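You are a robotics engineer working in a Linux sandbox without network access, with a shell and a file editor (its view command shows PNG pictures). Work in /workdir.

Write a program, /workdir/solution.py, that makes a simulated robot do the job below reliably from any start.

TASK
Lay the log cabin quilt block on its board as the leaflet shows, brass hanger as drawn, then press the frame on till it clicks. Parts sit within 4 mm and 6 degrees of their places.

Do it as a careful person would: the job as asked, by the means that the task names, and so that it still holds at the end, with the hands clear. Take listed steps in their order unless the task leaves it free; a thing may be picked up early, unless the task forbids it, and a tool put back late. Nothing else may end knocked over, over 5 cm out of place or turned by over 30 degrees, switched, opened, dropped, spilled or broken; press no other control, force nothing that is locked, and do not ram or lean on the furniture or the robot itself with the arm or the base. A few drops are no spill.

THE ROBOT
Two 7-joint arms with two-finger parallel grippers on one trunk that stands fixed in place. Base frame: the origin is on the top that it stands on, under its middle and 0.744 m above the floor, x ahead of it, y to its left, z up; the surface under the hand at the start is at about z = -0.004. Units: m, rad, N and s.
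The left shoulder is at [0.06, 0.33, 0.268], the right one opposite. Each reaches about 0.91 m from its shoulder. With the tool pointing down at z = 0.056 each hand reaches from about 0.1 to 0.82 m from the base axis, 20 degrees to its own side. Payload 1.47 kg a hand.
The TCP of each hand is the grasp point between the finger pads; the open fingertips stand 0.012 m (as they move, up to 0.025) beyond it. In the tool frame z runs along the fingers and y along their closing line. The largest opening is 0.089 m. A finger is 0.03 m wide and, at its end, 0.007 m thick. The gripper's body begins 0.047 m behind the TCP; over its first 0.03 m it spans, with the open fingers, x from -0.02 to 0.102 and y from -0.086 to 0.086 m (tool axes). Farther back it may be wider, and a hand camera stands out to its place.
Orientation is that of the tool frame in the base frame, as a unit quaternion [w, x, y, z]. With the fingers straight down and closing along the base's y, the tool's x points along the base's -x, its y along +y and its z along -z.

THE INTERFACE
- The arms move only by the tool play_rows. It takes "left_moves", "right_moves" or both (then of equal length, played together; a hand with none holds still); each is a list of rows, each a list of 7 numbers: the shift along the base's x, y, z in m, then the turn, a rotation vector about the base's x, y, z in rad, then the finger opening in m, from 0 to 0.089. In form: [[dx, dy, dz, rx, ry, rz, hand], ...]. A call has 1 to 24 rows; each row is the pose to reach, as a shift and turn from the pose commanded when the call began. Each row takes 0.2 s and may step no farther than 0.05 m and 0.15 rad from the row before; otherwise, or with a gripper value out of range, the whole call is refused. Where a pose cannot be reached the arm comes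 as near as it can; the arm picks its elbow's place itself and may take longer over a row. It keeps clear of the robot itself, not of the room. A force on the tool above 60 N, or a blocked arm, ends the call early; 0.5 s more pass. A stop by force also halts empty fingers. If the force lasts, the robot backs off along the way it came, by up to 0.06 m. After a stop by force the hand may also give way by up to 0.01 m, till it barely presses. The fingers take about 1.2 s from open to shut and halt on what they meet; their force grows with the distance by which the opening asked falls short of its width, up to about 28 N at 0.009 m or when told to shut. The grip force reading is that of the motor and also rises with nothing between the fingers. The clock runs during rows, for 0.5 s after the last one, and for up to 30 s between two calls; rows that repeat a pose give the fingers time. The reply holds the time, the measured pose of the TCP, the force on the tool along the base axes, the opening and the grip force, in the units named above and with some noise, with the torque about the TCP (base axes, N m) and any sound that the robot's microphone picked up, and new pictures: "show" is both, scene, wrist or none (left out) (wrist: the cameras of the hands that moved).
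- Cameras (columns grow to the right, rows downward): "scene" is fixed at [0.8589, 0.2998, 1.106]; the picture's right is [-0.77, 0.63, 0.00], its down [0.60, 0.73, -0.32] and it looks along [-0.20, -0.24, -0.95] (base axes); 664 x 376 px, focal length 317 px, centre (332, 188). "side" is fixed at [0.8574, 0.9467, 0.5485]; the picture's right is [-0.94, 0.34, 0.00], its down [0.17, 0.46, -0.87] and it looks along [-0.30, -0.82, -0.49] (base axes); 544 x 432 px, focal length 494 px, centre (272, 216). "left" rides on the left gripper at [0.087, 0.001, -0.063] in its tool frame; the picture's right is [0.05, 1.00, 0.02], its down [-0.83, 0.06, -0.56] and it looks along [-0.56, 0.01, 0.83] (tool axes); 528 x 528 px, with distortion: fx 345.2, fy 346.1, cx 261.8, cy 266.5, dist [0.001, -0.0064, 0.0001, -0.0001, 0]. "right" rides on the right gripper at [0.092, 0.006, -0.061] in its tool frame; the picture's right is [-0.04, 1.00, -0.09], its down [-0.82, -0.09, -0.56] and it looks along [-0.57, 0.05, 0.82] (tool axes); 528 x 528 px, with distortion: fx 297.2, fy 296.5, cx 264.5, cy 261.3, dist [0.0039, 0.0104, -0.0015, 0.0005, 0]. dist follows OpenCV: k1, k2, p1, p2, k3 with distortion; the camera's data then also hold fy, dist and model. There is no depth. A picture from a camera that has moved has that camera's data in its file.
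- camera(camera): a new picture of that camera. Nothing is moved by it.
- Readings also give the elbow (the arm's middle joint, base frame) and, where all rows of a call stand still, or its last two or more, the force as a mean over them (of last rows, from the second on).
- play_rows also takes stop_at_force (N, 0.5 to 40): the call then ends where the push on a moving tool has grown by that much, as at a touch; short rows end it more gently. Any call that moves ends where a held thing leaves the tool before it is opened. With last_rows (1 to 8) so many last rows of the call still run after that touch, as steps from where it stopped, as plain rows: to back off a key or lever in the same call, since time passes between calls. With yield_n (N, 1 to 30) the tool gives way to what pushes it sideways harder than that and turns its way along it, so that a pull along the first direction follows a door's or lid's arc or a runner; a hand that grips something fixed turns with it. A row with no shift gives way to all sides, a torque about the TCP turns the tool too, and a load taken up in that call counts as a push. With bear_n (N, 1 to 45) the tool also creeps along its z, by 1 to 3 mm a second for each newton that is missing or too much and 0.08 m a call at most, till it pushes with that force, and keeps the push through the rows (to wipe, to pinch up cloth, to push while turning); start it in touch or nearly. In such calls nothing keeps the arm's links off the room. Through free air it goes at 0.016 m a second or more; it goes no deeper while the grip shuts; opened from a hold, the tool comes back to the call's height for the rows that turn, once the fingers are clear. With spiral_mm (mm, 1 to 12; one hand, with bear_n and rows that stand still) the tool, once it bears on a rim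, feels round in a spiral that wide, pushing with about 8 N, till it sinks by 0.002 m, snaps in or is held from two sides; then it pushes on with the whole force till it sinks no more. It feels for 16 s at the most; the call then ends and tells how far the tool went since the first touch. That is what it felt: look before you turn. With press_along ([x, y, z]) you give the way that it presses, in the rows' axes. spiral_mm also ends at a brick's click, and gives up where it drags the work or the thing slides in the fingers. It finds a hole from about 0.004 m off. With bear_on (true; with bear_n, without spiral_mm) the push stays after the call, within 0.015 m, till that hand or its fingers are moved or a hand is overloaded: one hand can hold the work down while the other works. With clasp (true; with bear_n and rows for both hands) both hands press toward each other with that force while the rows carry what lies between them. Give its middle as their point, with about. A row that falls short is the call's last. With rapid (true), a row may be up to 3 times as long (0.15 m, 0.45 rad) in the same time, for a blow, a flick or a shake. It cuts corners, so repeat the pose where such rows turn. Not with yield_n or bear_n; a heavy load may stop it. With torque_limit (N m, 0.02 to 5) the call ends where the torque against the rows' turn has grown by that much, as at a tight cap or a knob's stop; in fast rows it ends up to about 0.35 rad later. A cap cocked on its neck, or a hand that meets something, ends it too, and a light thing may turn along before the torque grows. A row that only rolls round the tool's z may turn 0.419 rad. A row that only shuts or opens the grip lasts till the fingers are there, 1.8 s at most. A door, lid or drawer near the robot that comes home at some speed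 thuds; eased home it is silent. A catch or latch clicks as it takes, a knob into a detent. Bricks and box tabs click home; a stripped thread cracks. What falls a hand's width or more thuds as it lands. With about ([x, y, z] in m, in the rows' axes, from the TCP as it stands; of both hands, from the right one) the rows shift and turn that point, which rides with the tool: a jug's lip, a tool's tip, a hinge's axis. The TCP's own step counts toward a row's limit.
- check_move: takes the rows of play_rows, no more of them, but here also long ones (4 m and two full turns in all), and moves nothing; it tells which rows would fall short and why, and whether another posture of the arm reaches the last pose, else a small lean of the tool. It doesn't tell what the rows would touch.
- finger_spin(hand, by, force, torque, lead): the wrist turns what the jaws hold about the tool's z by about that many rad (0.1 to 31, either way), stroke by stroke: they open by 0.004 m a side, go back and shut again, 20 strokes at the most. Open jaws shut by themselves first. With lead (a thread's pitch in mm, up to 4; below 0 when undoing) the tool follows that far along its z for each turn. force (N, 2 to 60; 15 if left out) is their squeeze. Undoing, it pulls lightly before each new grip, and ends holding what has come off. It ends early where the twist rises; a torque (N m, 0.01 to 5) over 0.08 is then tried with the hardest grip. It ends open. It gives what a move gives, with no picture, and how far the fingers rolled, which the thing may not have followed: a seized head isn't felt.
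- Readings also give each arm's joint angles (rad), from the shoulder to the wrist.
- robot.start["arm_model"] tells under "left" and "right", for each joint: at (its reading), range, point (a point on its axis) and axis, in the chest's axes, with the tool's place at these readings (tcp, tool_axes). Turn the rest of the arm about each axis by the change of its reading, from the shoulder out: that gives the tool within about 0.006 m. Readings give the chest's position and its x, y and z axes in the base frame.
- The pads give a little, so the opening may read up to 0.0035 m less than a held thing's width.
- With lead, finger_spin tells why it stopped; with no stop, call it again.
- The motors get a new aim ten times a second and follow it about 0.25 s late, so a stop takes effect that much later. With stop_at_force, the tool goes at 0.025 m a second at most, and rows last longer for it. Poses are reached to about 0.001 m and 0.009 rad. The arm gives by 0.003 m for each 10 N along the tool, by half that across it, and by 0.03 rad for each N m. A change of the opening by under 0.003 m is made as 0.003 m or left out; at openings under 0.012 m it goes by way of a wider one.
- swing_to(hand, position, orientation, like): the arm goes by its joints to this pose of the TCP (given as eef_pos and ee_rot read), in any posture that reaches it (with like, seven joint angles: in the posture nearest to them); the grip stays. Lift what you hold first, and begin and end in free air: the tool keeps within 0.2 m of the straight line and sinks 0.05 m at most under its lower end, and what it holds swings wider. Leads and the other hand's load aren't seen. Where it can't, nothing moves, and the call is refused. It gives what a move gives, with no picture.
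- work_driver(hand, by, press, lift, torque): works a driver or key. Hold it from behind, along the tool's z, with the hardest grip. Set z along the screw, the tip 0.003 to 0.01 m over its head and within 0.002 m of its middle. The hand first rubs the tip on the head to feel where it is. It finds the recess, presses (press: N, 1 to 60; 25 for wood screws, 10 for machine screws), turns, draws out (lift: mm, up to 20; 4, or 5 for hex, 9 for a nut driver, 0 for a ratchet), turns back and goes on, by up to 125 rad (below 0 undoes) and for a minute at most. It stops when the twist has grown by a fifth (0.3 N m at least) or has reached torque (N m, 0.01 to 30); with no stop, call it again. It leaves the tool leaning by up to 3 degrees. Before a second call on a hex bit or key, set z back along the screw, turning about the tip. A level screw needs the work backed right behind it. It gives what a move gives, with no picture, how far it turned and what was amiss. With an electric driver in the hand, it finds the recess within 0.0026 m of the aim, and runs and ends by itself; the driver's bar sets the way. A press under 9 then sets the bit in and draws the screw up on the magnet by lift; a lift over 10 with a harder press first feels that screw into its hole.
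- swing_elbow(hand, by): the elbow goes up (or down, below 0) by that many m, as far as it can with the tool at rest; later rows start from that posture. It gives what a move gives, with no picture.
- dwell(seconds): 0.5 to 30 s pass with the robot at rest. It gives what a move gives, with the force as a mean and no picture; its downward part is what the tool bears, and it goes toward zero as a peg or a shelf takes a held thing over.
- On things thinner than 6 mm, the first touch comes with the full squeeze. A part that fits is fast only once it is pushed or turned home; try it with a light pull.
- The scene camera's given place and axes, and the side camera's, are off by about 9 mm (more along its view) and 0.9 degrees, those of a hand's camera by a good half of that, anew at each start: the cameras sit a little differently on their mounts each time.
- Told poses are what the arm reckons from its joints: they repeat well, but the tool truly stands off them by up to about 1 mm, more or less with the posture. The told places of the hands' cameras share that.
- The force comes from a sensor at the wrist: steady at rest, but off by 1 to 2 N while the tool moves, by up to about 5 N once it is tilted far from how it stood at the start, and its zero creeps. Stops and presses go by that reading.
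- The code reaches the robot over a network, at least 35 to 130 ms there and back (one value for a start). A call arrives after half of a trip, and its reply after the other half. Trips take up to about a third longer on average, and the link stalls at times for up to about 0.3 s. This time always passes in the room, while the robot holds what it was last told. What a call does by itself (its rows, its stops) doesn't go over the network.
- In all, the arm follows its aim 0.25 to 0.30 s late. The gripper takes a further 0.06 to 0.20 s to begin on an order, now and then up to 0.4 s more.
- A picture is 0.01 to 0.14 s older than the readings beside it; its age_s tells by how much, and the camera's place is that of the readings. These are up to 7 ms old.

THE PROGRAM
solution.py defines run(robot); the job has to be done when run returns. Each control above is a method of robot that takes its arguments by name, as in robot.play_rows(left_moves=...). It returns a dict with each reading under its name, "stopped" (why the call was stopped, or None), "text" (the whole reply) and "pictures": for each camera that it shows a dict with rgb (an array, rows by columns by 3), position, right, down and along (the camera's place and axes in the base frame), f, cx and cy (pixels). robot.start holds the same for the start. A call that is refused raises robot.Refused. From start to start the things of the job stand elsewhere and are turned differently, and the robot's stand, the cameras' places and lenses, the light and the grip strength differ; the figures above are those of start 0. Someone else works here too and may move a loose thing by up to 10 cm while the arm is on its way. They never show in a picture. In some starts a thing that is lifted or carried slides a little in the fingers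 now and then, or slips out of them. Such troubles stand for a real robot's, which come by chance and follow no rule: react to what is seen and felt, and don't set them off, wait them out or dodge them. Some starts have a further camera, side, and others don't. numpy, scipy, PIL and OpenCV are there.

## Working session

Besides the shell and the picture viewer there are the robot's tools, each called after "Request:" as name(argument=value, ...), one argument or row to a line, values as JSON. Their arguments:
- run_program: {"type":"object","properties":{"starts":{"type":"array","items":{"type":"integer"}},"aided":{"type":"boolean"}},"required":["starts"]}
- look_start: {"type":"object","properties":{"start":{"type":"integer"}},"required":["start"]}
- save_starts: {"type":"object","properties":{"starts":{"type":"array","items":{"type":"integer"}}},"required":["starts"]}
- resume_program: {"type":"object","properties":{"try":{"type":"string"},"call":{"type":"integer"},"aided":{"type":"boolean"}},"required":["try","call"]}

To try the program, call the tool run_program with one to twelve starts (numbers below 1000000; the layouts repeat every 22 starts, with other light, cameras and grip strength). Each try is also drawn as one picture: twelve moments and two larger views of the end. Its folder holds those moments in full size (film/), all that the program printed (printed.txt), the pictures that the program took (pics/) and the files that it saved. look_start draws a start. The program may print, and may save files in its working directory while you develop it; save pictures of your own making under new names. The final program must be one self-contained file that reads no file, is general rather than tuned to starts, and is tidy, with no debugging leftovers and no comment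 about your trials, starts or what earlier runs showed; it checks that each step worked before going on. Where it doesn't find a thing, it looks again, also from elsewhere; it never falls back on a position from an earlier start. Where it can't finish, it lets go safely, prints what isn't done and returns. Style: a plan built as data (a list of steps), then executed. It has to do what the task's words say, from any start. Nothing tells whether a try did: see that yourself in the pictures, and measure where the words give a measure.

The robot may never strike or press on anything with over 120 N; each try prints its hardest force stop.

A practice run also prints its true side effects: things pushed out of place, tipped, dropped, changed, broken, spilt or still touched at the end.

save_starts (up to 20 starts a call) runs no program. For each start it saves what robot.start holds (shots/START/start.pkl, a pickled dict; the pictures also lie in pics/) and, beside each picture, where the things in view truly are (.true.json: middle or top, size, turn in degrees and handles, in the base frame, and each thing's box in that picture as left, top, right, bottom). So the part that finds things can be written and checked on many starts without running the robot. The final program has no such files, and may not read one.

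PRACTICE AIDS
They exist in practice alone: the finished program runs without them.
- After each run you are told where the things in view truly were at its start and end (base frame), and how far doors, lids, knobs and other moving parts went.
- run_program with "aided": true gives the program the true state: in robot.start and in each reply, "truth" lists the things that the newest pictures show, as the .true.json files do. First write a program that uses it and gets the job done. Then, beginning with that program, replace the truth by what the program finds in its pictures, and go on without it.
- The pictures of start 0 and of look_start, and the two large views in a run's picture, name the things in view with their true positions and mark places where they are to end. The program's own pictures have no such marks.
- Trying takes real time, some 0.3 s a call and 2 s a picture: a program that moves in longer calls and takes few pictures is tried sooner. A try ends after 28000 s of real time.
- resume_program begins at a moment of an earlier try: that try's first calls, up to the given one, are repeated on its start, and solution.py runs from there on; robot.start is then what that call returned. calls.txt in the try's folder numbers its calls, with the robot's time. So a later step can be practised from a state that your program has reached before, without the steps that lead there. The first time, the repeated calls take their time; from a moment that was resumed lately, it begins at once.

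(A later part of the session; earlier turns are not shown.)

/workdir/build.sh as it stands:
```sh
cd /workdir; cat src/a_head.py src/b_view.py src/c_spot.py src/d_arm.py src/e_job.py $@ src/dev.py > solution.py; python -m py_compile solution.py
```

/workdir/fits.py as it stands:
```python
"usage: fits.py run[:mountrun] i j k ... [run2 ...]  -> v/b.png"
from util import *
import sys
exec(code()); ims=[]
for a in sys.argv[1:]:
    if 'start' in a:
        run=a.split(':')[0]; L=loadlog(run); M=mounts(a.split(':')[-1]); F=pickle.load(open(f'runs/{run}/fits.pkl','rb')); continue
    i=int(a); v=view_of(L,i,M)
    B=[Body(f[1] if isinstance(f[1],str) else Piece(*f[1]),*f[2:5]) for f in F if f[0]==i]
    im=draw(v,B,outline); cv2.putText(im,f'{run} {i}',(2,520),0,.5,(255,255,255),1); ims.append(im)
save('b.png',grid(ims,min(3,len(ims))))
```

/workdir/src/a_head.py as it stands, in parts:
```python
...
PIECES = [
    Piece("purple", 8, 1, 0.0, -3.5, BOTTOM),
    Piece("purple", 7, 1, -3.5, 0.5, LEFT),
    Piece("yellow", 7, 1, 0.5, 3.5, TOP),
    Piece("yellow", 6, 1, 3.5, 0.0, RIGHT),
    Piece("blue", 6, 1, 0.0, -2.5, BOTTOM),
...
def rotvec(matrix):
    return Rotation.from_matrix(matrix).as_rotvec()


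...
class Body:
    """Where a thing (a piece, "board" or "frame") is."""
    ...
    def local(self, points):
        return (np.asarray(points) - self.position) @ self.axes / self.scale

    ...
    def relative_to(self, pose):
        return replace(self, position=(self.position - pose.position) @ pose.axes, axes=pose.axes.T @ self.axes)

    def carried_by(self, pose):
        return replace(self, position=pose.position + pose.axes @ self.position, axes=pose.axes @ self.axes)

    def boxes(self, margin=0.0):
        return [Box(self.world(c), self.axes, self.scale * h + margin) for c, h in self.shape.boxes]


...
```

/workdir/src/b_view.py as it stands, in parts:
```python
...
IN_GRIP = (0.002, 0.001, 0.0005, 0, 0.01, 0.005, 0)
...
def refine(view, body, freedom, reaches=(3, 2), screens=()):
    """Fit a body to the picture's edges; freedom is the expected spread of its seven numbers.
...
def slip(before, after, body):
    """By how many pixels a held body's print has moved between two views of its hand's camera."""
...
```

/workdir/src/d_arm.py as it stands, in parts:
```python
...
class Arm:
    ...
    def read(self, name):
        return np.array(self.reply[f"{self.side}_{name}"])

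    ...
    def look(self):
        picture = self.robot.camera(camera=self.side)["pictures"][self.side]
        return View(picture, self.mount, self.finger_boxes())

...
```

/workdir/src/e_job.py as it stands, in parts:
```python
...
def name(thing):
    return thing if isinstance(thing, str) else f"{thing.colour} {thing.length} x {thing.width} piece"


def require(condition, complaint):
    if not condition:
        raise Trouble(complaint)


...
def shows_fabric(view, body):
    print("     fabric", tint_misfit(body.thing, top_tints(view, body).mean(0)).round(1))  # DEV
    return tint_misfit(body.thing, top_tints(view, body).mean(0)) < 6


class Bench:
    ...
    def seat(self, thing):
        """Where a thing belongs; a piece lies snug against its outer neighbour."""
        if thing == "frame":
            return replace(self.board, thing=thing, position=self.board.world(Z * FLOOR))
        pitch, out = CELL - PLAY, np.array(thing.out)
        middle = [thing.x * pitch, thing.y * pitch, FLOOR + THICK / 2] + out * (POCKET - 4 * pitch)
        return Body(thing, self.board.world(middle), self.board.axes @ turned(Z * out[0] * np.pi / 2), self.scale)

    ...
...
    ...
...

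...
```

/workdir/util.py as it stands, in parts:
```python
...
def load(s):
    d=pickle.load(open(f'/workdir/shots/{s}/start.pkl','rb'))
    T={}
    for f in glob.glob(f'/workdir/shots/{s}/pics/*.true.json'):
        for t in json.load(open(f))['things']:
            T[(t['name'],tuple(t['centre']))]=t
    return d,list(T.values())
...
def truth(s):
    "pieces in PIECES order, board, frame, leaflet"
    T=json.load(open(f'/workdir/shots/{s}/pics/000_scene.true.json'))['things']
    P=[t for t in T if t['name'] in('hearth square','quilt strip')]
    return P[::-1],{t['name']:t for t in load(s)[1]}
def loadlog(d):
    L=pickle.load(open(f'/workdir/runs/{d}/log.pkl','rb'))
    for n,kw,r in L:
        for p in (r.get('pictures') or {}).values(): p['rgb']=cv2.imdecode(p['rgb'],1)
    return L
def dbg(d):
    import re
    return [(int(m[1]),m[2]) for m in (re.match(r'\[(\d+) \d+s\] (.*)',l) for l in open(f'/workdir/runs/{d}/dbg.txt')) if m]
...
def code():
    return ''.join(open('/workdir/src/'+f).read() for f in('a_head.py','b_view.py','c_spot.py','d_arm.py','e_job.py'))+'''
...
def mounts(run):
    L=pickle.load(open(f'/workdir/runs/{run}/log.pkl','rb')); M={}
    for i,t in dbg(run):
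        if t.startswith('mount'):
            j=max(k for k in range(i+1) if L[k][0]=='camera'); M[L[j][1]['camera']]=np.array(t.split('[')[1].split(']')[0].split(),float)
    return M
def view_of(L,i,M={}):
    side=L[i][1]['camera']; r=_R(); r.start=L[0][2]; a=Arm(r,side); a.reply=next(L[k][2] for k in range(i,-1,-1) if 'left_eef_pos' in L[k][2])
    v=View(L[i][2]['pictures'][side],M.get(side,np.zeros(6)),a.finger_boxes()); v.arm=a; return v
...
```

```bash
        score, board = max((spot_square(view, "board", at_height(view.eye, 0.0), 0.35)
                            for views in self.overview.values() for view in views), key=lambda found: found[0])
        print("board", score, board.position)  # DEV
        require(score > 0.3, "no board is in sight")
        self.measure_board(self.arm_for(board.position), board.position, feel=True)

    def match_cameras(self):
        if self.failures:
            self.refind_board()
        self.measure_board(next(arm for arm in self.arms if not arm.mount.any()), self.board.position, feel=False)

    def measure_board(self, arm, centre, feel):
        """Find the board's place and size, and the error of the camera's mount, from views all round."""
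        self.use(arm)
        views, boards, height = [], [], centre[2]
        for twist, above, aside in [(1.5, 0.30, 0), (2.3, 0.22, 0.03), (0.5, 0.17, -0.03),
                                    (-0.7, 0.28, 0.06), (-1.5, 0.19, 0), (-2.3, 0.28, -0.06)]:
            yaw = arm.bearing(centre) + twist
            if min(other.radius(centre + 0.13 * turned(Z * yaw)[:, 0]) for other in self.arms) < 0.2:
                continue
            view = arm.look_at(centre, yaw, above, aside=aside)
            board = search(view, spot_square(view, "board", centre, 0.12)[1], 0.012, 0.05, 0.1, 5)
            board, share = refine(view, search(view, board, 0.003, 0.01, 0.02, 3), ANYHOW)
            print("cal", board.position, round(board.scale, 3), round(share, 2))  # DEV
            if share > 0.5:
                views.append(view)
                boards.append(board)
                centre = at_height(board.position, height)
        require(len(views) >= 3, "the board's edges don't show")
        if feel:
            floor = arm.feel_top(centre + Z * FLOOR, arm.bearing(centre), 0.025)
            require(floor is not None, "the board wasn't felt")
            height = floor - FLOOR * calibrate(views, boards, floor - FLOOR)[1].scale
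        mount, board, error = calibrate(views, boards, height)
        print("mount", mount, board.position, board.scale, error)  # DEV
        require(error < 0.6, "the pictures of the board disagree")
        board = turned_to_hanger(views, board)
        require(board, "the hanger doesn't show")
        arm.mount, self.board = mount, board
        for view in self.overview[arm]:
            view.remount(mount)

    def follow_board(self, view, guesses=(), screens=()):
        """Bring the board's place up to date."""
        known, fits = self.board, []
        for self.board in [*guesses, known]:
            fits.append(refine(view, self.board, LEVEL, (6, 3, 2), [*screens, *self.block_boxes(0.002)]))
        board, share = max(fits, key=lambda fit: fit[1])
        print("   board", [round(f[1], 2) for f in fits], known.local(board.position)[:2] * 1e3, round(wrap(board.yaw - known.yaw), 4))  # DEV
        self.board_lost = share < 0.4
        require(not self.board_lost, "the board isn't where it was")
        self.board = board

    def look_at_board(self):
        view = self.arm.look_at(self.board.position, self.arm.easy_yaw(self.board.position, self.arm.yaw), 0.2)
        self.follow_board(view, [search(view, self.board, 0.008, 0.04, screens=self.block_boxes(0.002))])
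        return view

    def refind_board(self):
        """Find the board after it has been moved: by its first piece if that is laid."""
        self.use(self.arm_for(self.board.position))
        view = self.look_around(self.board.position)
        if self.laid:
            seat = self.seat(self.laid[0])
            found = Overhead(view, grip_on(seat).point, 0.2).spot(seat.thing, self.scale)
            guesses = [self.board.relative_to(seat).carried_by(facing(body, seat.yaw)) for _, body in found]
        else:
            guesses = [facing(spot_square(view, "board", self.board.position, 0.13, self.scale)[1], self.board.yaw)]
        guesses = [replace(guess, position=at_height(guess.position, self.table)) for guess in guesses]
        self.follow_board(view, [search(view, guess, 0.006, 0.04) for guess in guesses])
        if not self.laid:
            self.board = turned_to_hanger([view], self.board) or self.board

    # ---- the loose parts

    def overheads(self):
        return [Overhead(view, self.tray_top(arm.polar(0.5, arm.bearing(view.eye), 0.0)), 0.36)
                for arm, views in self.overview.items() for view in views]

    def is_known(self, body):
        """Whether a sighting is only the board, or a laid piece of the same fabric."""
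        if body.thing == "frame":
            return "frame" not in self.loose and norm(body.position - self.board.position) < 0.1
        alike = [self.seat(piece) for piece in self.laid if piece.colour == body.thing.colour]
        return any((abs(seat.local(body.position)[:2]) < [0.025, 0.008]).all() for seat in alike)

    def sightings(self, overheads, thing):
        """Where the pictures show a loose thing, the clearest first, as (clearness, body)."""
        found = []
        for overhead in overheads:
            found += [(score, body) for score, body in overhead.spot(thing, self.scale)
                      if score > 0.2 and not self.is_known(body)]
            if any(score > 0.9 for score, _ in found):
                break
        return sorted(found, key=lambda sighting: -sighting[0])

    def find_parts(self):
        if self.failures:
            self.survey()
        overheads = self.overheads()
        for thing in [*PIECES, "frame"]:
            for score, body in self.sightings(overheads, thing)[:1]:
                print(name(thing), round(score, 2), body.position)  # DEV
                self.loose[thing] = body
        require(self.loose, "no parts are in sight")
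        corners = self.board.world(list(product((PLATE, -PLATE), (PLATE, -PLATE), [0])))
        self.work_area = Delaunay(np.r_[corners, [body.position for body in self.loose.values()]][:, :2])

    def guesses(self, thing):
        """Places to look for a thing: where it was, what shows round there, and what a new survey shows."""
        if thing in self.loose:
            yield self.loose[thing]
            place = self.tray_top(self.loose[thing].position)
            yield from (body for _, body in self.sightings([Overhead(self.look_around(place), place, 0.22)], thing)[:2])
        self.survey()
        yield from (body for _, body in self.sightings(self.overheads(), thing)[:3])

    def locate(self, thing):
        """Find a loose thing from close by, with the arm that is to take it."""
        for guess in self.guesses(thing):
            arm = self.use(self.arm_for(guess.position, self.seat(thing).position))
            yaw = arm.easy_yaw(guess.position, guess.yaw + 0.5 * np.sin(2 * self.failures))
            view = arm.look_at(guess.position, yaw, 0.27 if thing == "frame" else 0.2, slant=0.5)
            levels = (Overhead(view, self.tray_top(guess.position) + Z * up, 0.13) for up in (0, 0.012, 0.024))
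            for score, body in self.sightings(levels, thing)[:1]:
                print("   close", arm.side, round(score, 2), body.position, (body.position - guess.position) * 1e3)  # DEV
                if score > 0.6 - 0.05 * self.failures:
                    self.loose[thing] = body
                    return body
            if thing != "frame" and norm(guess.position - self.board.position) < PLATE and shows_fabric(view, guess):
                return guess
        raise Trouble(f"the {name(thing)} wasn't found")

    def free_spot(self, body):
        """A bare place for a piece, in reach of this arm and of the one that is to lay it; None if there is none."""
        arms = self.arm, self.arm_for(self.seat(body.thing).position)
        centre = self.board.position + 0.17 * unit(at_height(body.position - self.board.position, 0.0))
        view = self.look_around(centre)
        taken = [box for other in (self.board, *self.loose.values()) for box in other.boxes(0.002)]
        step = 0.002
        footprint = np.ones(np.ceil(2 * (half_size(body.thing)[1::-1] * self.scale + [0.013, 0.008]) / step).astype(int))
        best = (1.0, None)
        for yaw in np.arange(0, np.pi, np.pi / 12):
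            grid = plan_grid(centre, 0.25, step, yaw)
            plan = tint(cv2.GaussianBlur(view.sample(view.project(grid)), (0, 0), 1.5))
            busy = np.where(view.sees(grid, taken), norm(np.dstack(np.gradient(plan, axis=(0, 1)))), 1.0)
            cost = cv2.dilate(busy, footprint, borderValue=1.0) + 0.1 * norm(grid - centre)
            spare = np.min([arm.spare_reach(grid) for arm in arms], 0)
            cost[(spare < TO_PICK + 0.01) | (self.work_area.find_simplex(grid[..., :2]) < 0)] = 1.0
            if cost.min() < best[0]:
                best = cost.min(), Pose(grid.reshape(-1, 3)[cost.argmin()] + Z * THICK / 2, turned(Z * yaw))
        print("   spot", round(best[0], 3), best[1] and (best[1].position, round(heading(best[1].axes[:, 0]), 2)))  # DEV
        return best[1]


class Job(Bench):
    """Handles the parts."""

    def __init__(self, robot):
        super().__init__(robot)
        self.homes = {}
        self.as_gripped = None
        self.going_in = None

    # ---- picking up and putting down

    def lies_flat(self, body):
        underside = body.position[2] - (0 if body.thing == "frame" else THICK * self.scale / 2)
        return underside < self.table + TRAY_FLOOR + 0.002

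    def turned_for_grip(self, body):
        """Of the turns that leave a body looking the same, the one whose grip suits the arm best."""
        arm, seat = self.arm, self.seat(body.thing)
        if body.thing == "frame":
            return max(quarter_turns(body), key=lambda frame: min(
                arm.spare_reach(grip_on(place).point) for place in (frame, facing(seat, frame.yaw))))
        return replace(body, axes=turned(Z * arm.easy_yaw(body.position, body.yaw, np.pi / body.thing.width)))

    def felt(self, body):
        """The body at the height at which its top is felt."""
        point = grip_on(body).point
        top = self.arm.feel_top(point, self.arm.easy_yaw(point, body.yaw), 0.012 if self.lies_flat(body) else 0.03)
        require(top is not None, "nothing was felt there")
        print("   top", round((top - point[2]) * 1e3, 2), round((top - self.table - THICK * self.scale) * 1e3, 2))  # DEV
        return replace(body, position=body.position + Z * (top - point[2]))

    def fetch(self, thing):
        """Get a thing squarely into a hand that reaches its seat, setting it down on the way if need be."""
        if self.board_lost:
            self.refind_board()
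        seat = self.seat(thing).position
        for _ in range(3):
            body = self.felt(self.turned_for_grip(self.locate(thing)))
            spot = None if self.lies_flat(body) else self.homes.get(thing)
            in_reach = self.arm.spare_reach(seat) > TO_SEAT or self.arm is self.arm_for(seat)
            if thing != "frame" and not spot and not (self.lies_flat(body) and in_reach):
                spot = self.free_spot(body)
            self.homes[thing] = spot or Pose(body.position, body.axes)
            self.pick_up(body)
            if not spot:
                return
            self.put_down()
        raise Trouble("it doesn't come to lie where it can be taken")

    def pick_up(self, body):
        arm, grip, flat = self.arm, grip_on(body), self.lies_flat(body)
        opening, yaw = grip.width + (0.006 if flat else 0.014), arm.easy_yaw(grip.point, body.yaw)
        arm.hover(grip.point + Z * HOVER, yaw, opening)
        view = arm.look()
        before = body  # DEV
        body, share = refine(view, search(view, body, 0.008, 0.02 if flat else 0.1, steps=8), LEVEL)
        plainly = share if body.thing == "frame" else clearness(view, body)
        print("   hover", round(share, 2), round(plainly, 2), before.local(body.position) * 1e3, round(wrap(body.yaw - before.yaw), 4))  # DEV
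        lenient = body.thing != "frame" and (not flat or self.failures > 2)
        require(plainly > 0.3 or lenient and shows_fabric(view, body), "it isn't under the fingers")
        grip = grip_on(body)
        arm.move(arm.tips_at(grip.point + Z * HOVER, yaw + wrap(body.yaw - yaw, np.pi), opening), rest=1)
        arm.lower(HOVER + grip.depth + (0 if flat else 0.004))
        if arm.tip_corners()[:, 2].mean() > grip.point[2] - 0.005:
            self.make_room(body)
            raise Trouble("the fingers had no room beside it")
        arm.set_fingers(grip.width - SQUEEZE)
        print("   gap", arm.gap, round(grip.width, 4), round((grip.point[2] - arm.tip_corners()[:, 2].mean()) * 1e3, 1))  # DEV
        if abs(arm.gap - grip.width) > (0.002 if flat else 0.005):
            arm.set_fingers(opening)
            raise Trouble("the fingers didn't close on its width")
        # The pads turn the thing square to themselves and centre it.
        across = arm.pose.axes[:, 1] * np.sign(arm.pose.axes[:, 1] @ body.axes[:, 1])
        squared = tilted(body, grip.point, np.cross(body.axes[:, 1], across),
                         across * (across @ (arm.pose.position - grip.point)))
        view = arm.look()
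        before = replace(body, **squared._asdict())  # DEV
        body, share = refine(view, replace(body, **squared._asdict()), IN_GRIP)
        print("   held", round(share, 2), before.local(body.position) * 1e3, rotvec(before.axes.T @ body.axes), body.relative_to(arm.pose).position * 1e3)  # DEV
        arm.held, self.as_gripped = body.relative_to(arm.pose), (view, body)
        arm.shift(Z * CARRY, pace=0.015)

    def check_grip(self, view):
        before, body = self.as_gripped
        require(slip(before, view, body) < 2.5, "it slid in the fingers")

    def release(self):
        arm, body = self.arm, self.arm.load
        arm.set_fingers(grip_on(body).width + 0.005)
        arm.held, self.loose[body.thing] = None, replace(body, axes=turned(Z * body.yaw))
        arm.shift(Z * 0.02, pace=0.01)

    def put_down(self):
        """Set the held thing down at its home."""
        arm, body, home = self.arm, self.arm.load, self.homes[self.arm.held.thing]
        yaw = heading(home.axes[:, 0])
        yaw = body.yaw + wrap(yaw - body.yaw, np.pi / 2) if body.thing == "frame" else arm.easy_yaw(home.position, yaw)
        self.going_in = None
        height = max(body.position[2], home.position[2] + CARRY)
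        arm.shift(Z * (height - body.position[2]), pace=0.015)
        arm.move(arm.holding_at(Pose(at_height(home.position, height), turned(Z * yaw))), pace=0.03, rest=1)
        arm.lower(height - home.position[2] + 0.003)
        print("   put", (arm.load.position - home.position) * 1e3)  # DEV
        self.release()

    def make_room(self, body):
        """Slide a thing sideways, away from what lies in the fingers' way."""
        arm, grip, side = self.arm, grip_on(body), body.axes[:, 1]
        yaw = arm.easy_yaw(grip.point, body.yaw)
        blocked = arm.feel_top(grip.point + side * (grip.width / 2 + 0.016), yaw, HOVER, opening=0.012) is not None
        print("   room", blocked)  # DEV
        require(arm.feel_top(grip.point, yaw, HOVER) is not None, "nothing was felt there")
        arm.drag(side * (-0.012 if blocked else 0.012))

    def recover(self):
        """Get the hands off the work, and put back what is held."""
        arm = self.arm
        if arm.held and arm.gap < grip_on(arm.load).width - 0.005:
            arm.held, self.loose[arm.load.thing] = None, arm.load
        for hand in self.arms:
            if hand.pose.position[2] < HIGH - 0.05:
                hand.back_off()
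        if arm.held:
            self.put_down()

    # ---- the block

    def lay(self, piece):
        print("LAY", name(piece))  # DEV
        if self.going_in != piece:
            self.fetch(piece)
            if not self.insert(piece):
                self.put_down()
                self.push_home(self.laid[-4:])
                raise Trouble("it didn't go in")
        self.going_in = None
        require(self.feels_laid(piece), "it doesn't lie flat in its place")
        if not self.looks_laid(self.look_at_board(), piece):
            self.push_home([piece])
            require(shows_fabric(self.look_at_board(), self.seat(piece)), "it doesn't show in its place")
        self.laid.append(piece)
        del self.loose[piece]

    def insert(self, piece):
        """Put the held piece in: one end first, against the wall there, then down and outward. Returns if it went."""
        arm, half = self.arm, half_size(piece) * self.scale
        yaw = arm.easy_yaw(self.seat(piece).position, self.seat(piece).yaw, np.pi / piece.width)
        wall = (THICK if self.laid else RIM_TOP - FLOOR) * self.scale
        slack = (POCKET - (8 - piece.length) * (CELL - PLAY) / 2) * self.scale - half[0]
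        dip = 0.0035
        slope = min(dip / half[0], 0.09)

        def over_seat(height, ahead, out, tilt=0.0):
            seat, outward = facing(self.seat(piece), yaw), self.board.axes @ piece.out
            forward = np.cross(Z, outward)
            return arm.holding_at(tilted(seat, seat.position + forward * half[0] - Z * half[2], -tilt * outward,
                                         height * Z + ahead * forward + out * outward))

        inward = -min(norm(self.board.local(self.seat(piece).position)[:2]), arm.spare_reach(self.seat(piece).position) / 2)
        for height, out in (CARRY - FLOOR, inward), (wall + 0.012, -STAND_OFF):
            arm.move(over_seat(height, slack - STAND_OFF, out, slope), pace=0.03, rest=1)
            view = arm.look()
            self.check_grip(view)
            self.follow_board(view, screens=arm.load.boxes(0.002))
        arm.move(over_seat(wall + 0.004, slack - STAND_OFF, -STAND_OFF, slope))
        if arm.lower(0.004 + dip):
            print("   stuck")  # DEV
            return False
        arm.move(over_seat(wall - dip, slack + NUDGE, -STAND_OFF, slope), pace=0.002)
        print("   pushed", arm.read("ft_force"))  # DEV
        arm.move(over_seat(wall - dip, slack + NUDGE, -STAND_OFF), over_seat(wall - dip - 0.002, slack, -STAND_OFF),
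                 over_seat(-0.003, slack, -STAND_OFF), pace=0.002, stop_at_force=TOUCH)
        # Beside another piece, the outer finger lands on that before the held one reaches the floor.
        height = arm.load.position[2] - self.seat(piece).position[2]
        print("   down", round(height * 1e3, 2), arm.read("ft_force"), arm.read("torque"))  # DEV
        if height > (dip if piece in PIECES[:4] else wall - dip - 0.001):
            return False
        arm.move(over_seat(height + 0.001, slack, -STAND_OFF), over_seat(height + 0.001, NUDGE, NUDGE), pace=0.002)
        self.check_grip(arm.look())
        self.release()
        return True

    def feels_laid(self, piece):
        seat = self.seat(piece)
        point = grip_on(seat).point
        top = self.arm.feel_top(point, self.arm.easy_yaw(point, seat.yaw, np.pi / piece.width), THICK)
        print("   felt", top and round((top - point[2]) * 1e3, 2))  # DEV
        return top is not None and abs(top - point[2]) < 0.002

    def looks_laid(self, view, piece):
        """Whether the view shows a piece well within 4 mm and 6 degrees of its seat."""
        seat = self.seat(piece)
        body, share = refine(view, seat, LEVEL, screens=self.block_boxes(-0.001, piece) + self.board.boxes(-0.001))
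        print("   laid", round(share, 2), seat.local(body.position)[:2] * 1e3, round(wrap(body.yaw - seat.yaw), 4))  # DEV
        return (share > 0.2 and (abs(seat.local(body.position)[:2]) < [0.003, 0.002]).all()
                and abs(wrap(body.yaw - seat.yaw)) < np.radians(4) and shows_fabric(view, body))

    def push_home(self, pieces):
        """Push strips outward against their neighbours, with shut fingers."""
        for piece in (piece for piece in pieces if piece.out != MIDDLE):
            arm = self.use(self.arm_for(self.board.position))
            self.look_at_board()
            seat, outward = self.seat(piece), self.board.axes @ piece.out
            beside = grip_on(seat).point - outward * (grip_on(seat).width / 2 + PAD_THICK + 0.008)
            if arm.feel_top(beside, arm.easy_yaw(beside, seat.yaw), HOVER) is None:
                arm.shift(outward * (0.008 + NUDGE), pace=0.002, stop_at_force=2 * TOUCH)
                print("   home", name(piece), arm.read("ft_force"))  # DEV

    def check_block(self):
        """Look the whole block over, and lay again what has been taken from it."""
        self.refind_board()
        view = self.look_at_board()
        self.laid = [piece for piece in self.laid if self.looks_laid(view, piece) or self.feels_laid(piece)]
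        for piece in PIECES:
            if piece not in self.laid:
                self.lay(piece)

    # ---- the frame

    def set_frame(self):
        """Hook a far corner of the frame over the board's rim, draw it in, and let the frame down level."""
        print("LAY frame")  # DEV
        self.fetch("frame")
        arm, yaw = self.arm, self.arm.load.yaw
        rim, dip, slope = (RIM_TOP - FLOOR) * self.scale, 0.005, 0.04

        def over_seat(height, out, tilt=0.0):
            seat = facing(self.seat("frame"), yaw)
            corner = seat.axes @ (X + Y)
            return arm.holding_at(tilted(seat, seat.world(RIM_OUT * (X + Y)), tilt * np.cross(Z, corner),
                                         height * Z + out * corner))

        arm.move(over_seat(CARRY, 0.0), pace=0.02, rest=1)
        view = arm.look()
        self.check_grip(view)
        self.follow_board(view, screens=arm.load.boxes(0.002))
        for hand in self.arms:
            hand.clicked = False
        arm.move(over_seat(rim + 0.012, STAND_OFF, slope), pace=0.01)
        require(not arm.lower(0.012 + dip), "its corner didn't go over the rim")
        arm.move(over_seat(rim - dip, -2 * NUDGE, slope), pace=0.002)
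        print("   drawn", arm.read("ft_force"))  # DEV
        arm.move(over_seat(rim - dip, -2 * NUDGE), over_seat(0.0, -2 * NUDGE), pace=0.001, stop_at_force=TOUCH)
        print("   down", self.seat("frame").local(arm.load.position) * 1e3, arm.load.axes[2])  # DEV
        self.release()
        for side in quarter_turns(self.see_frame()):
            point = grip_on(side).point
            top = arm.feel_top(point, arm.easy_yaw(point, side.yaw), 0.02)
            print("   bar", top and round((top - point[2]) * 1e3, 2))  # DEV
            require(top is not None and abs(top - point[2]) < 0.004, "it doesn't sit round the rim")

    def see_frame(self):
        """The frame on the board, at the height of its seat."""
        seat = self.seat("frame")
        view = self.arm.look_at(seat.position, self.arm.bearing(seat.position), 0.27, slant=0.5)
        guesses = seat, spot_square(view, "frame", seat.position, 0.12, self.scale)[1]
        frame, share = max((refine(view, search(view, guess, 0.008, 0.04), LEVEL) for guess in guesses),
                           key=lambda fit: fit[1])
        print("   frame", round(share, 2), seat.local(frame.position) * 1e3)  # DEV
        require(share > 0.3, "the frame doesn't show on the board")
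        return frame

    def press_frame(self):
        """Press on two opposite sides at once, harder and harder till it clicks."""
        frame = self.see_frame()
        spots = [frame.world([x * BAR, y * BAR, FRAME_TOP]) for x, y in product((-1, 0, 1), repeat=2) if x or y]

        def merit(pair):
            spare = min(arm.spare_reach(spot) for arm, spot in zip(self.arms, pair))
            return min(spare, TO_SEAT) + 0.02 * unit(pair[0] - pair[1])[1]

        pair = sorted(zip(spots, spots[::-1]), key=merit, reverse=True)[self.failures % 2]
        for arm, spot, splay in zip(self.arms, pair, (0.2, -0.2)):
            arm.parked = False
            arm.hover(spot + Z * 0.012, heading(pair[0] - pair[1]) - np.pi / 2 + splay, 0.0)
        require(all(arm.lower(0.016) for arm in self.arms), "the frame wasn't felt")
        still = [[0.0] * 7] * 8
        for force in (5, 10, 16, 24, 34, 44):
            reply = self.robot.play_rows(left_moves=still, right_moves=still, bear_n=force)
            for arm in self.arms:
                arm.note(reply)
            print("   press", force, [(arm.read("ft_force"), (arm.tip_corners().mean(0) - spot) * 1e3) for arm, spot in zip(self.arms, pair)], reply.get("heard"))  # DEV
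            if reply["stopped"] or any(arm.clicked for arm in self.arms):
                break
        self.recover()
        require(any(arm.clicked for arm in self.arms), "no click was heard")

    def withdraw(self):
        self.recover()
        for arm in self.arms:
            arm.park()


# ---------------------------------------------------------------- the plan

Step = namedtuple("Step", "what action arguments", defaults=[()])
WITHDRAW = Step("take the hands clear", Job.withdraw)
PLAN = [
    Step("find the board and its hanger", Job.find_board),
    Step("match the other hand's camera to the board", Job.match_cameras),
    Step("find the parts", Job.find_parts),
    *(Step(f"lay the {name(piece)}", Job.lay, (piece,)) for piece in PIECES),
    Step("check the block", Job.check_block),
    Step("set the frame on", Job.set_frame),
    Step("press the frame till it clicks", Job.press_frame),
    WITHDRAW,
]


def carry_out(job, step):
    """Try a step until it has worked. Returns whether it did."""
    for failures in range(TRIES):
        job.failures = failures
        try:
            if failures:
                job.recover()
            step.action(job, *step.arguments)
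            checkpoint(job)  # DEV
            return True
        except (Trouble, job.robot.Refused) as trouble:
            print(f"Couldn't {step.what} yet: {trouble}")
    return False


def run(robot):
    job = Job(robot)
    for done, step in enumerate(PLAN):
        if skip(job, done): continue  # DEV
        if not carry_out(job, step):
            carry_out(job, WITHDRAW)
            print("Not done: " + "; ".join(left.what for left in PLAN[done:]))
            return
    print("The block is laid and the frame has clicked on.")
E
sed -i 's/^from scipy.spatial.distance import cdist/from scipy.spatial import Delaunay\nfrom scipy.spatial.distance import cdist/' src/a_head.py
python - <<'E'
p='/workdir/src/dev.py'; s=open(p).read()
a=s.index('def checkpoint'); b=s.index('_run=run')
s=s[:a]+'''_f=lambda b:(tuple(b.thing) if not isinstance(b.thing,str) else b.thing,b.position,b.axes,b.scale)
_g=lambda t:Body(t[0] if isinstance(t[0],str) else Piece(*t[0]),*t[1:])
_step=[0,0]
def checkpoint(job):
    _pk.dump(dict(board=_f(job.board),loose=[_f(b) for b in job.loose.values()],laid=len(job.laid),arms=[(a.mount,a.parked,a.opening,tuple(a.aim)) for a in job.arms],t=job.robot.t,step=_step[0],arm=job.arms.index(job.arm),area=job.work_area and job.work_area.points,pose=job.arm.pose.position),open(f'ck{len(job.robot.log)-1}.pkl','wb'))
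def restore(job,d):
    job.board=_g(d['board']); job.loose={b.thing:b for b in map(_g,d['loose'])}; job.laid=PIECES[:d['laid']]; job.arm=job.arms[d['arm']]
    if d['area'] is not None: job.work_area=Delaunay(d['area'])
    for a,x in zip(job.arms,d['arms']): a.mount,a.parked,a.opening=x[:3]; a.aim=Pose(*x[3])
    _step[1]=d['step']+1
def resume(job):
    import glob
    C=[(f,_pk.load(open(f,'rb'))) for f in glob.glob('/workdir/runs/*/ck*.pkl')]
    f,d=min([c for c in C if 'step' in c[1]],key=lambda c:abs(c[1]['t']-job.robot.t)*1e-4+sum(norm(x[3][0]-a.pose.position) for a,x in zip(job.arms,c[1]['arms'])))
    print('resume',f); restore(job,d)
    for a in job.arms: print('MOUNT',a.side,a.mount)
def skip(job,k):
    if k==0 and job.robot.t>5: resume(job)
    _step[0]=k; return k<_step[1]
'''+s[b:]
s=s.replace("open('dbg.txt').read()[-90:])","open('dbg.txt').read().count('Couldn'),open('dbg.txt').read().split('\\n')[-2][:70])")
open(p,'w').write(s)
E
sh build.sh; cat runs/012_start4/dbg.txt | head -20 | cut -c1-150; python fits.py 012_start4:010_start4 $(grep -E "close|hover|held| on " runs/012_start4/dbg.txt | sed 's/\[\([0-9]*\) .*/\1/' | tr '\n' ' ')
```

```text
[31 829s]    close left 0.67 [0.4485 0.3394 0.0005] [-0.0009 -0.0011 -0.0005]
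[34 836s] top -0.00010089021777290666 0.02602208479753556
[37 839s] hover 0.8340248962655602 [-0.0008  0.001   0.    ] 9.605439486395917e-05
[39 842s] False
[40 843s] gap 0.0233
[42 845s] held 1.0 [ 0.0008 -0.0002  0.0004] [-0.0021  0.0053 -0.0016]
[44 850s] held 1.0 [ 0.      0.0003 -0.0003] [ 0.0038 -0.0025  0.0008]
[46 853s] True [ 0.0004 -0.0005  0.0164] [ 0.04 -0.07  0.  ]
[51 857s] on 0.7811217510259919 [0.0008 0.     0.014 ] [ 0.0015  0.0006 -0.0012]
[54 863s] side [1. 0. 0.] 1.1909260089224272
[55 865s] 10 0.31318798722905494 [-2.2  1.2 10.2] False 
[56 866s] 25 0.11318787408073905 [-7.6  3.5 25.1] False 
[57 868s] 44 0.11420730988495262 [-10.6   5.3  44.5] False 
[58 869s] TROUBLE the left arm didn't arrive (it fell short)
```

View /workdir/v/b.png

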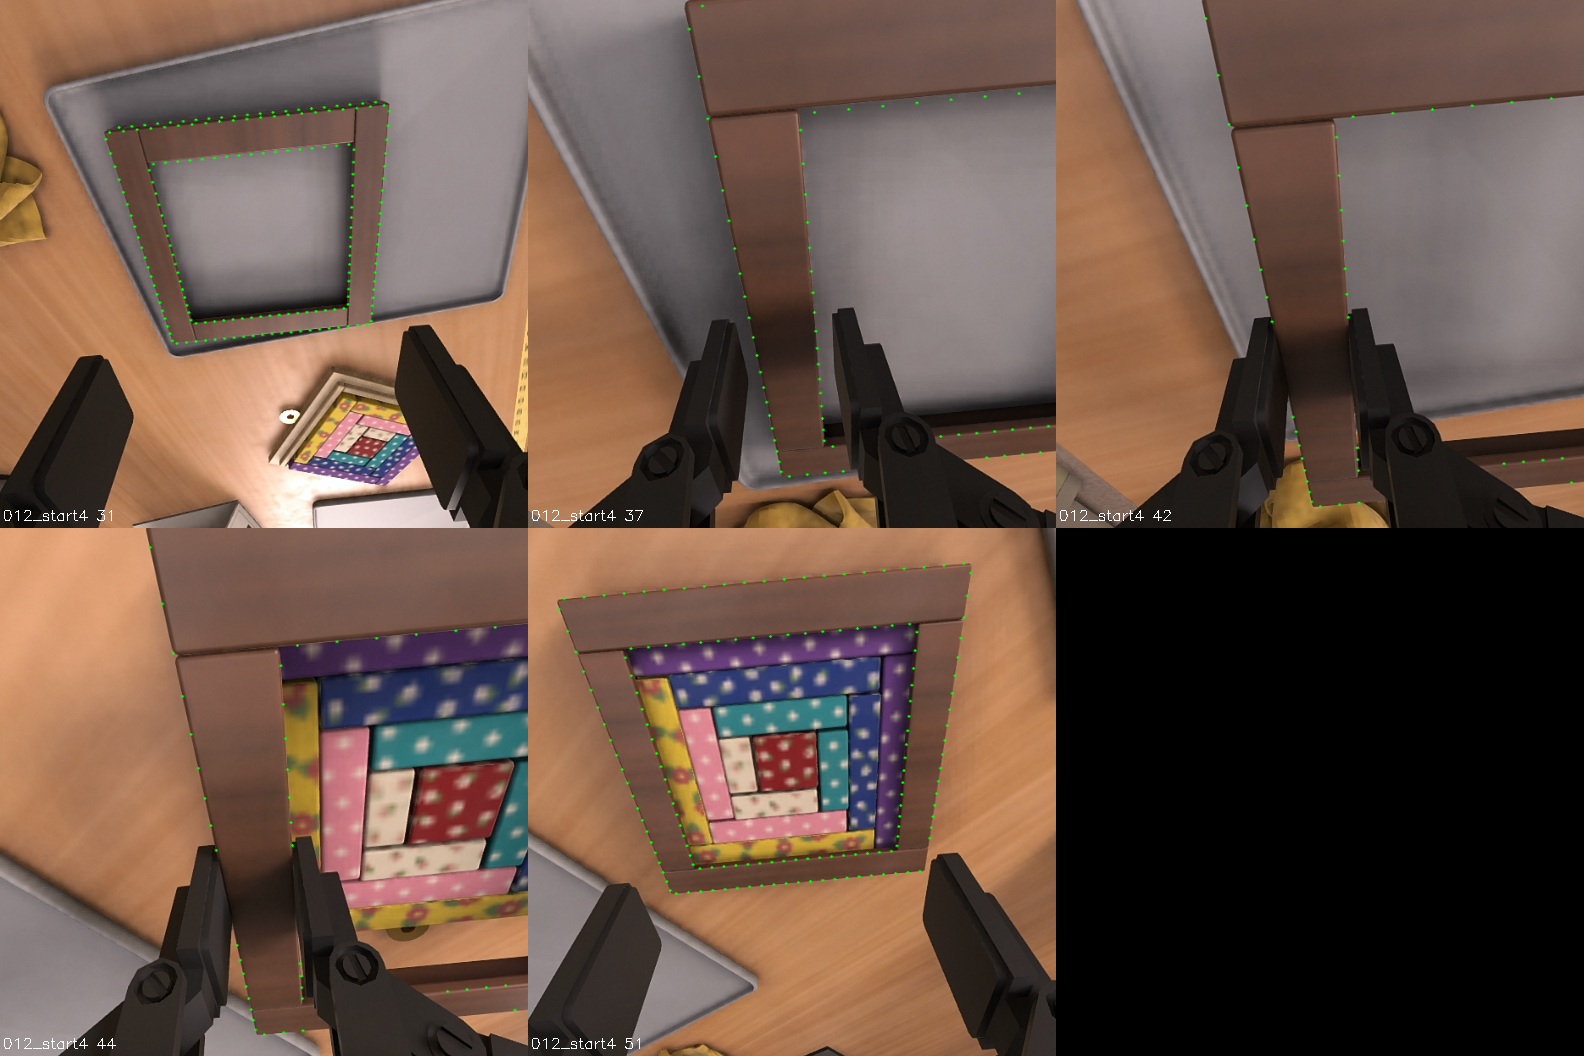

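```bash
cd /workdir && cat > ed.py <<'E'
class Ed:
    def __init__(s,p): s.p='/workdir/src/'+p; s.s=open(s.p).read()
    def __call__(s,a,b):
        assert s.s.count(a)==1,(s.s.count(a),a)
        s.s=s.s.replace(a,b); open(s.p,'w').write(s.s); return s
    def between(s,a,b,new):
        i=s.s.index(a); j=s.s.index(b,i); s.s=s.s[:i]+new+s.s[j:]; open(s.p,'w').write(s.s); return s
E
python - <<'E'
from ed import Ed
e=Ed('e_job.py')
e('"point width depth"','"point width"')
e(' * body.scale, 0.009)',' * body.scale)')
e(' * body.scale, 0.0075)',' * body.scale)')
e('grip.depth','GRIP_DEPTH')
e('HOVER = 0.008\n','HOVER = 0.008\nGRIP_DEPTH = 0.0075\n')
e('corner = seat.axes @ (X + Y)','corner = seat.axes @ (X - Y)')
e('RIM_OUT * (X + Y)','RIM_OUT * (X - Y)')
e('''        view = arm.look()
        self.check_grip(view)
        self.follow_board(view, screens=arm.load.boxes(0.002))
        for hand in self.arms:''','''        view = arm.look()
        frame, share = refine(view, arm.load, IN_GRIP, (5, 2))
        print("   carried", round(share, 2), arm.load.local(frame.position) * 1e3, rotvec(arm.load.axes.T @ frame.axes))  # DEV
        require(share > 0.5, "it slid in the fingers")
        arm.held = frame.relative_to(arm.pose)
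        self.board_lost = sum(shows_fabric(view, self.seat(piece)) for piece in PIECES[-5:]) < 3
        require(not self.board_lost, "the board isn't where it was")
        for hand in self.arms:''')
e=Ed('c_spot.py')
e('''            return [(min(score, 1.0) * share, body)]''','''            print("     square", round(score, 2), round(share, 2), body.position)  # DEV
            return [(np.sqrt(min(score, 1.0) * share), body)]''')
E
python - <<'E'
p='/workdir/util.py'; s=open(p).read()
s=s.replace("    return M\n","        if t.startswith('MOUNT'): M[t.split()[1]]=np.array(t.split('[')[1].split(']')[0].split(),float)\n    return M\n")
open(p,'w').write(s)
E
cat > t1.py <<'E'
from util import *
exec(code())
for run in('010_start4','010_start0'):
    L=loadlog(run); M=mounts(run); D=dbg(run); s=float([t for i,t in D if t.startswith('mount')][-1].split(']')[-1].split()[0]); prev=None
    for i,t in D:
        if t.startswith('LAY'): piece=next(p for p in PIECES if name(p)==t[4:]); prev=None
        if t.split()[0]=='held':
            v=view_of(L,i,M); b=Body(piece,np.array([0,0,.0254]),np.diag([1.,-1,-1]),s).carried_by(v.arm.pose)
            if prev: print(name(piece),slip(prev[0],v,prev[1]))
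            prev=v,b
E
python t1.py | paste - - - ; sh build.sh
```

```text
     slip [0 0] 0.98 0.98	     slip [0 0] 0.94 0.94	purple 8 x 1 piece 0.0
     slip [0 0] 0.99 0.99	     slip [0 0] 0.98 0.98	purple 7 x 1 piece 0.0
     slip [0 0] 0.9 0.9	     slip [0 0] 0.75 0.75	yellow 7 x 1 piece 0.0
     slip [0 0] 0.95 0.95	     slip [0 0] 0.95 0.95	yellow 6 x 1 piece 0.0
     slip [0 0] 0.97 0.97	     slip [0 0] 0.96 0.96	blue 6 x 1 piece 0.0
     slip [0 0] 0.96 0.96	     slip [0 0] 0.97 0.97	blue 5 x 1 piece 0.0
     slip [0 0] 0.92 0.92	     slip [0 0] 0.87 0.87	pink 5 x 1 piece 0.0
     slip [0 0] 0.83 0.83	     slip [0 0] 0.9 0.9	pink 4 x 1 piece 0.0
     slip [0 0] 0.96 0.96	     slip [0 0] 0.94 0.94	teal 4 x 1 piece 0.0
     slip [0 0] 0.97 0.97	     slip [0 0] 0.97 0.97	teal 3 x 1 piece 0.0
     slip [0 0] 0.94 0.94	     slip [0 0] 0.96 0.96	cream 3 x 1 piece 0.0
     slip [0 0] 0.96 0.96	     slip [0 1] 0.95 0.95	cream 2 x 1 piece 0.0
     slip [0 0] 0.97 0.97	     slip [0 0] 0.95 0.95	red 2 x 2 piece 0.0
     slip [0 0] 0.74 0.74	     slip [0 0] 0.95 0.95	purple 8 x 1 piece 0.0
     slip [0 0] 0.99 0.99	     slip [0 0] 0.95 0.95	purple 7 x 1 piece 0.0
     slip [0 0] 0.97 0.97	     slip [0 0] 0.88 0.88	yellow 7 x 1 piece 0.0
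     slip [0 0] 0.93 0.93	     slip [0 0] 0.87 0.87	yellow 6 x 1 piece 0.0
     slip [0 0] 0.83 0.83	     slip [0 0] 0.97 0.97	blue 6 x 1 piece 0.0
```

Request:
run_program(
  starts=[0,3,5,18],
  aided=true,
)

```text
start 0: the simulator could not run this start; take another

start 3: the simulator could not run this start; take another

start 5: the simulator could not run this start; take another

start 18: the program ran to its end; ended at 380 s after 238 calls; force stops 0; side effects: none; picture: runs/016_start18/film.png
truly, at the start (base frame, m): hearth square middle [0.577, -0.162, 0.005], turned -116.0 degrees; quilt strip middle [0.542, 0.613, 0.005], turned 99.0 degrees; quilt strip middle [0.462, -0.008, 0.005], turned -76.0 degrees; quilt strip middle [0.571, 0.446, 0.005], turned 90.0 degrees; quilt strip middle [0.401, -0.138, 0.005], turned -93.0 degrees; quilt strip middle [0.619, -0.016, 0.005], turned 90.0 degrees; quilt strip middle [0.426, -0.025, 0.005], turned 98.0 degrees; quilt strip middle [0.636, -0.127, 0.005], turned 81.0 degrees; quilt strip middle [0.474, -0.12, 0.005], turned -94.0 degrees; quilt strip middle [0.584, 0.563, 0.005], turned -84.0 degrees; quilt strip middle [0.561, -0.043, 0.005], turned -84.0 degrees; quilt strip middle [0.53, 0.496, 0.005], turned -89.0 degrees; quilt strip middle [0.524, -0.079, 0.005], turned -89.0 degrees; block frame middle [0.405, 0.532, 0.008], turned -89.0 degrees; strip tray middle [0.524, -0.079, -0.002], turned 91.0 degrees; leaflet middle [0.249, -0.178, 0.124], turned 95.0 degrees
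truly, at the end (base frame, m): hearth square middle [0.577, -0.162, 0.005], turned -116.0 degrees; quilt strip middle [0.542, 0.613, 0.005], turned 99.0 degrees; quilt strip middle [0.462, -0.008, 0.005], turned -76.0 degrees; quilt strip middle [0.571, 0.446, 0.005], turned 90.0 degrees; quilt strip middle [0.401, -0.138, 0.005], turned -93.0 degrees; quilt strip middle [0.619, -0.016, 0.005], turned 90.0 degrees; quilt strip middle [0.426, -0.025, 0.005], turned 98.0 degrees; quilt strip middle [0.636, -0.127, 0.005], turned 81.0 degrees; quilt strip middle [0.474, -0.12, 0.005], turned -94.0 degrees; quilt strip middle [0.584, 0.563, 0.005], turned -84.0 degrees; quilt strip middle [0.561, -0.043, 0.005], turned -84.0 degrees; quilt strip middle [0.53, 0.496, 0.005], turned -89.0 degrees; quilt strip middle [0.525, -0.073, 0.005], turned -88.0 degrees; block frame middle [0.405, 0.532, 0.008], turned -89.0 degrees; yellow t-shirt middle [0.143, 0.664, 0.024], its own corners (two of the hem, then the upper outer ends) [[0.221, 0.675, -0.007], [0.15, 0.661, -0.007], [0.086, 0.759, -0.007], [0.203, 0.592, -0.007]], the middle of its top edge [0.057, 0.68, -0.003], 20% lying open
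real 450 8 [238 380s] Not done: lay the purple 8 x 1 piece; lay the purple 7 x 1
```

```bash
cd /workdir && ls runs | tail -5; cut -c1-170 runs/016_start18/dbg.txt | head -80
```

```text
015_start19
016_start0
016_start18
016_start3
016_start5
[22 36s] board 1.1346549987792969 [0.5128 0.2383 0.    ]
[26 45s] cal [0.5174 0.2438 0.0018] 1.04 1.0
[28 47s] cal [0.5162 0.2425 0.0007] 1.04 0.99
[30 51s] cal [0.5192 0.242  0.0001] 1.04 0.92
[32 54s] cal [ 0.5179  0.2402 -0.0006] 1.05 1.0
[34 57s] cal [0.5172 0.2385 0.0001] 1.04 0.97
[36 59s] cal [ 0.516   0.2393 -0.0014] 1.05 0.99
[40 69s] mount [-0.0061  0.0039  0.0062 -0.0012 -0.0043  0.0086] [ 0.5169  0.2405 -0.007 ] 1.0449994709297072 0.33776125581588434
[40 69s] hanger [0.032  0.2972 0.0228 0.0211]
[46 82s] cal [ 0.5168  0.2369 -0.007 ] 1.075 0.98
[48 85s] cal [ 0.5207  0.2361 -0.008 ] 1.086 0.9
[50 89s] cal [ 0.5146  0.2385 -0.0075] 1.093 0.79
[52 92s] cal [ 0.5161  0.2451 -0.0076] 1.075 1.0
[54 94s] cal [ 0.5198  0.2449 -0.0075] 1.086 0.99
[56 97s] cal [ 0.5215  0.2426 -0.0069] 1.075 0.82
[56 97s] mount [ 0.0005 -0.0022 -0.0024  0.0041 -0.0017  0.0055] [ 0.5176  0.2396 -0.007 ] 1.0543147173950078 0.22748897638110493
[56 97s] hanger [0.0158 0.3522 0.0144 0.0122]
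[56 97s] purple 8 x 1 piece 1.0 [ 0.5221 -0.079  -0.0007]
[56 97s] purple 7 x 1 piece 0.99 [0.5259 0.4955 0.0016]
[56 97s] yellow 7 x 1 piece 0.93 [ 0.5611 -0.0426  0.0031]
[56 97s] yellow 6 x 1 piece 0.99 [0.5828 0.5613 0.    ]
[56 97s] blue 6 x 1 piece 0.97 [ 0.4725 -0.1192  0.0001]
[56 97s] blue 5 x 1 piece 0.93 [ 0.6338 -0.1247 -0.0005]
[56 97s] pink 5 x 1 piece 1.0 [ 0.4262 -0.0256  0.0036]
[56 97s] pink 4 x 1 piece 1.0 [ 0.6175 -0.0153  0.0019]
[56 97s] teal 4 x 1 piece 1.0 [ 0.4    -0.1368  0.0029]
[56 97s] teal 3 x 1 piece 0.99 [0.5703 0.4472 0.0075]
[56 97s] cream 3 x 1 piece 0.99 [ 0.4615 -0.0082  0.0036]
[56 97s] cream 2 x 1 piece 1.0 [ 0.5403  0.611  -0.0005]
[56 97s] red 2 x 2 piece 1.0 [ 0.576  -0.1601 -0.0009]
[56 97s]      square 1.02 0.93 [ 0.4037  0.5303 -0.0052]
[56 97s] frame 0.96 [ 0.4037  0.5303 -0.0052]
[56 97s] LAY purple 8 x 1 piece
[61 120s]    close left 0.98 [ 0.5233 -0.0779  0.0027] [1.1996 1.097  3.3975]
[65 127s]    top 3.47 4.73
[68 130s]    hover 0.5 0.14 [0.9963 0.184  0.    ] 0.0002
[68 130s] Couldn't lay the purple 8 x 1 piece yet: it isn't under the fingers
[69 131s] LAY purple 8 x 1 piece
[71 133s]    close left 0.99 [ 0.5222 -0.0781  0.0029] [-1.0429 -0.1379  0.2491]
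[75 140s]    top 3.18 4.69
[78 142s]    hover 0.72 0.16 [0.7949 0.5268 0.    ] -0.009
[78 142s] Couldn't lay the purple 8 x 1 piece yet: it isn't under the fingers
[79 144s] LAY purple 8 x 1 piece
[81 146s]    close left 1.0 [ 0.5236 -0.0778  0.0012] [ 1.3528  0.2357 -1.7027]
[85 153s]    top 4.83 4.63
[88 155s]    hover 0.45 0.13 [1.0461 0.3306 0.    ] -0.0007
[88 155s] Couldn't lay the purple 8 x 1 piece yet: it isn't under the fingers
[89 157s] LAY purple 8 x 1 piece
[91 158s]    close left 1.0 [ 0.5236 -0.0773  0.0009] [-0.0327  0.534  -0.3008]
[95 164s]    top 5.19 4.69
[98 167s]    hover 0.45 0.1 [ 0.9039 -0.7554  0.    ] -0.0079
[98 167s]      fabric 1.5
[101 171s]    gap 0.0208 0.0207 7.4
[102 171s]    held 0.58 [ 0.2701 -0.2813  0.4462] [-0.     -0.0017  0.0003] [-0.1136  0.2966 25.537 ]
[105 176s]      slip [0 0] 0.89 0.89
[105 176s]      slip [0 0] 0.79 0.79
[105 176s]    board [0.41] [0.9603 3.1961] 0.003
[107 177s]      slip [0 0] 0.74 0.74
[107 177s]      slip [0 0] 0.81 0.81
[107 177s]    board [0.31] [-0.3424 -1.6356] 0.0096
[107 177s] Couldn't lay the purple 8 x 1 piece yet: the board isn't where it was
[111 188s]    put [-0.1597 -0.5839  0.4705]
[113 190s] LAY purple 8 x 1 piece
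[118 199s]    board [0.91, 0.91] [-0.0892 -2.4021] 0.0053
[118 199s] hanger [0.3331 0.0242 0.0251 0.0273]
[122 204s]    close left 0.99 [ 0.5232 -0.077   0.0028] [-0.1696  0.8765 -3.7912]
[126 211s]    top 3.12 4.49
[129 213s]    hover 0.65 0.13 [0.2924 0.9675 0.    ] -0.0009
[129 213s]      fabric 1.2
[132 217s]    gap 0.0208 0.0207 7.9
[133 217s]    held 0.66 [ 0.4045 -0.2367  0.3642] [-0.      0.0073  0.0007] [ 0.1034  0.2495 25.1232]
[136 222s]      slip [0 0] 0.89 0.89
[136 222s]      slip [0 0] 0.83 0.83
[136 222s]    board [0.4] [0.0948 2.4546] -0.0076
[138 223s]      slip [0 0] 0.72 0.72
[138 223s]      slip [0 0] 0.82 0.82
[138 223s]    board [0.36] [-0.3441 -2.2578] 0.0025
[138 223s] Couldn't lay the purple 8 x 1 piece yet: the board isn't where it was
[142 234s]    put [0.3948 0.0098 0.7843]
[144 236s] LAY purple 8 x 1 piece
```

```bash
cd /workdir && ls runs/016_start0 runs/016_start3; python fits.py 016_start18 68 105 107 118 30 50; python - <<'E'
from util import *
print(truth(18)[1]['backing board'], truth(18)[0][0])
E
```

```text
runs/016_start0:
ck40.pkl
ck56.pkl
ck90.pkl
dbg.txt
pics
printed.txt
solution.py

runs/016_start3:
ck107.pkl
ck167.pkl
ck40.pkl
ck56.pkl
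dbg.txt
pics
printed.txt
solution.pyTraceback (most recent call last):
  File "<stdin>", line 2, in <module>
KeyError: 'backing board'
```

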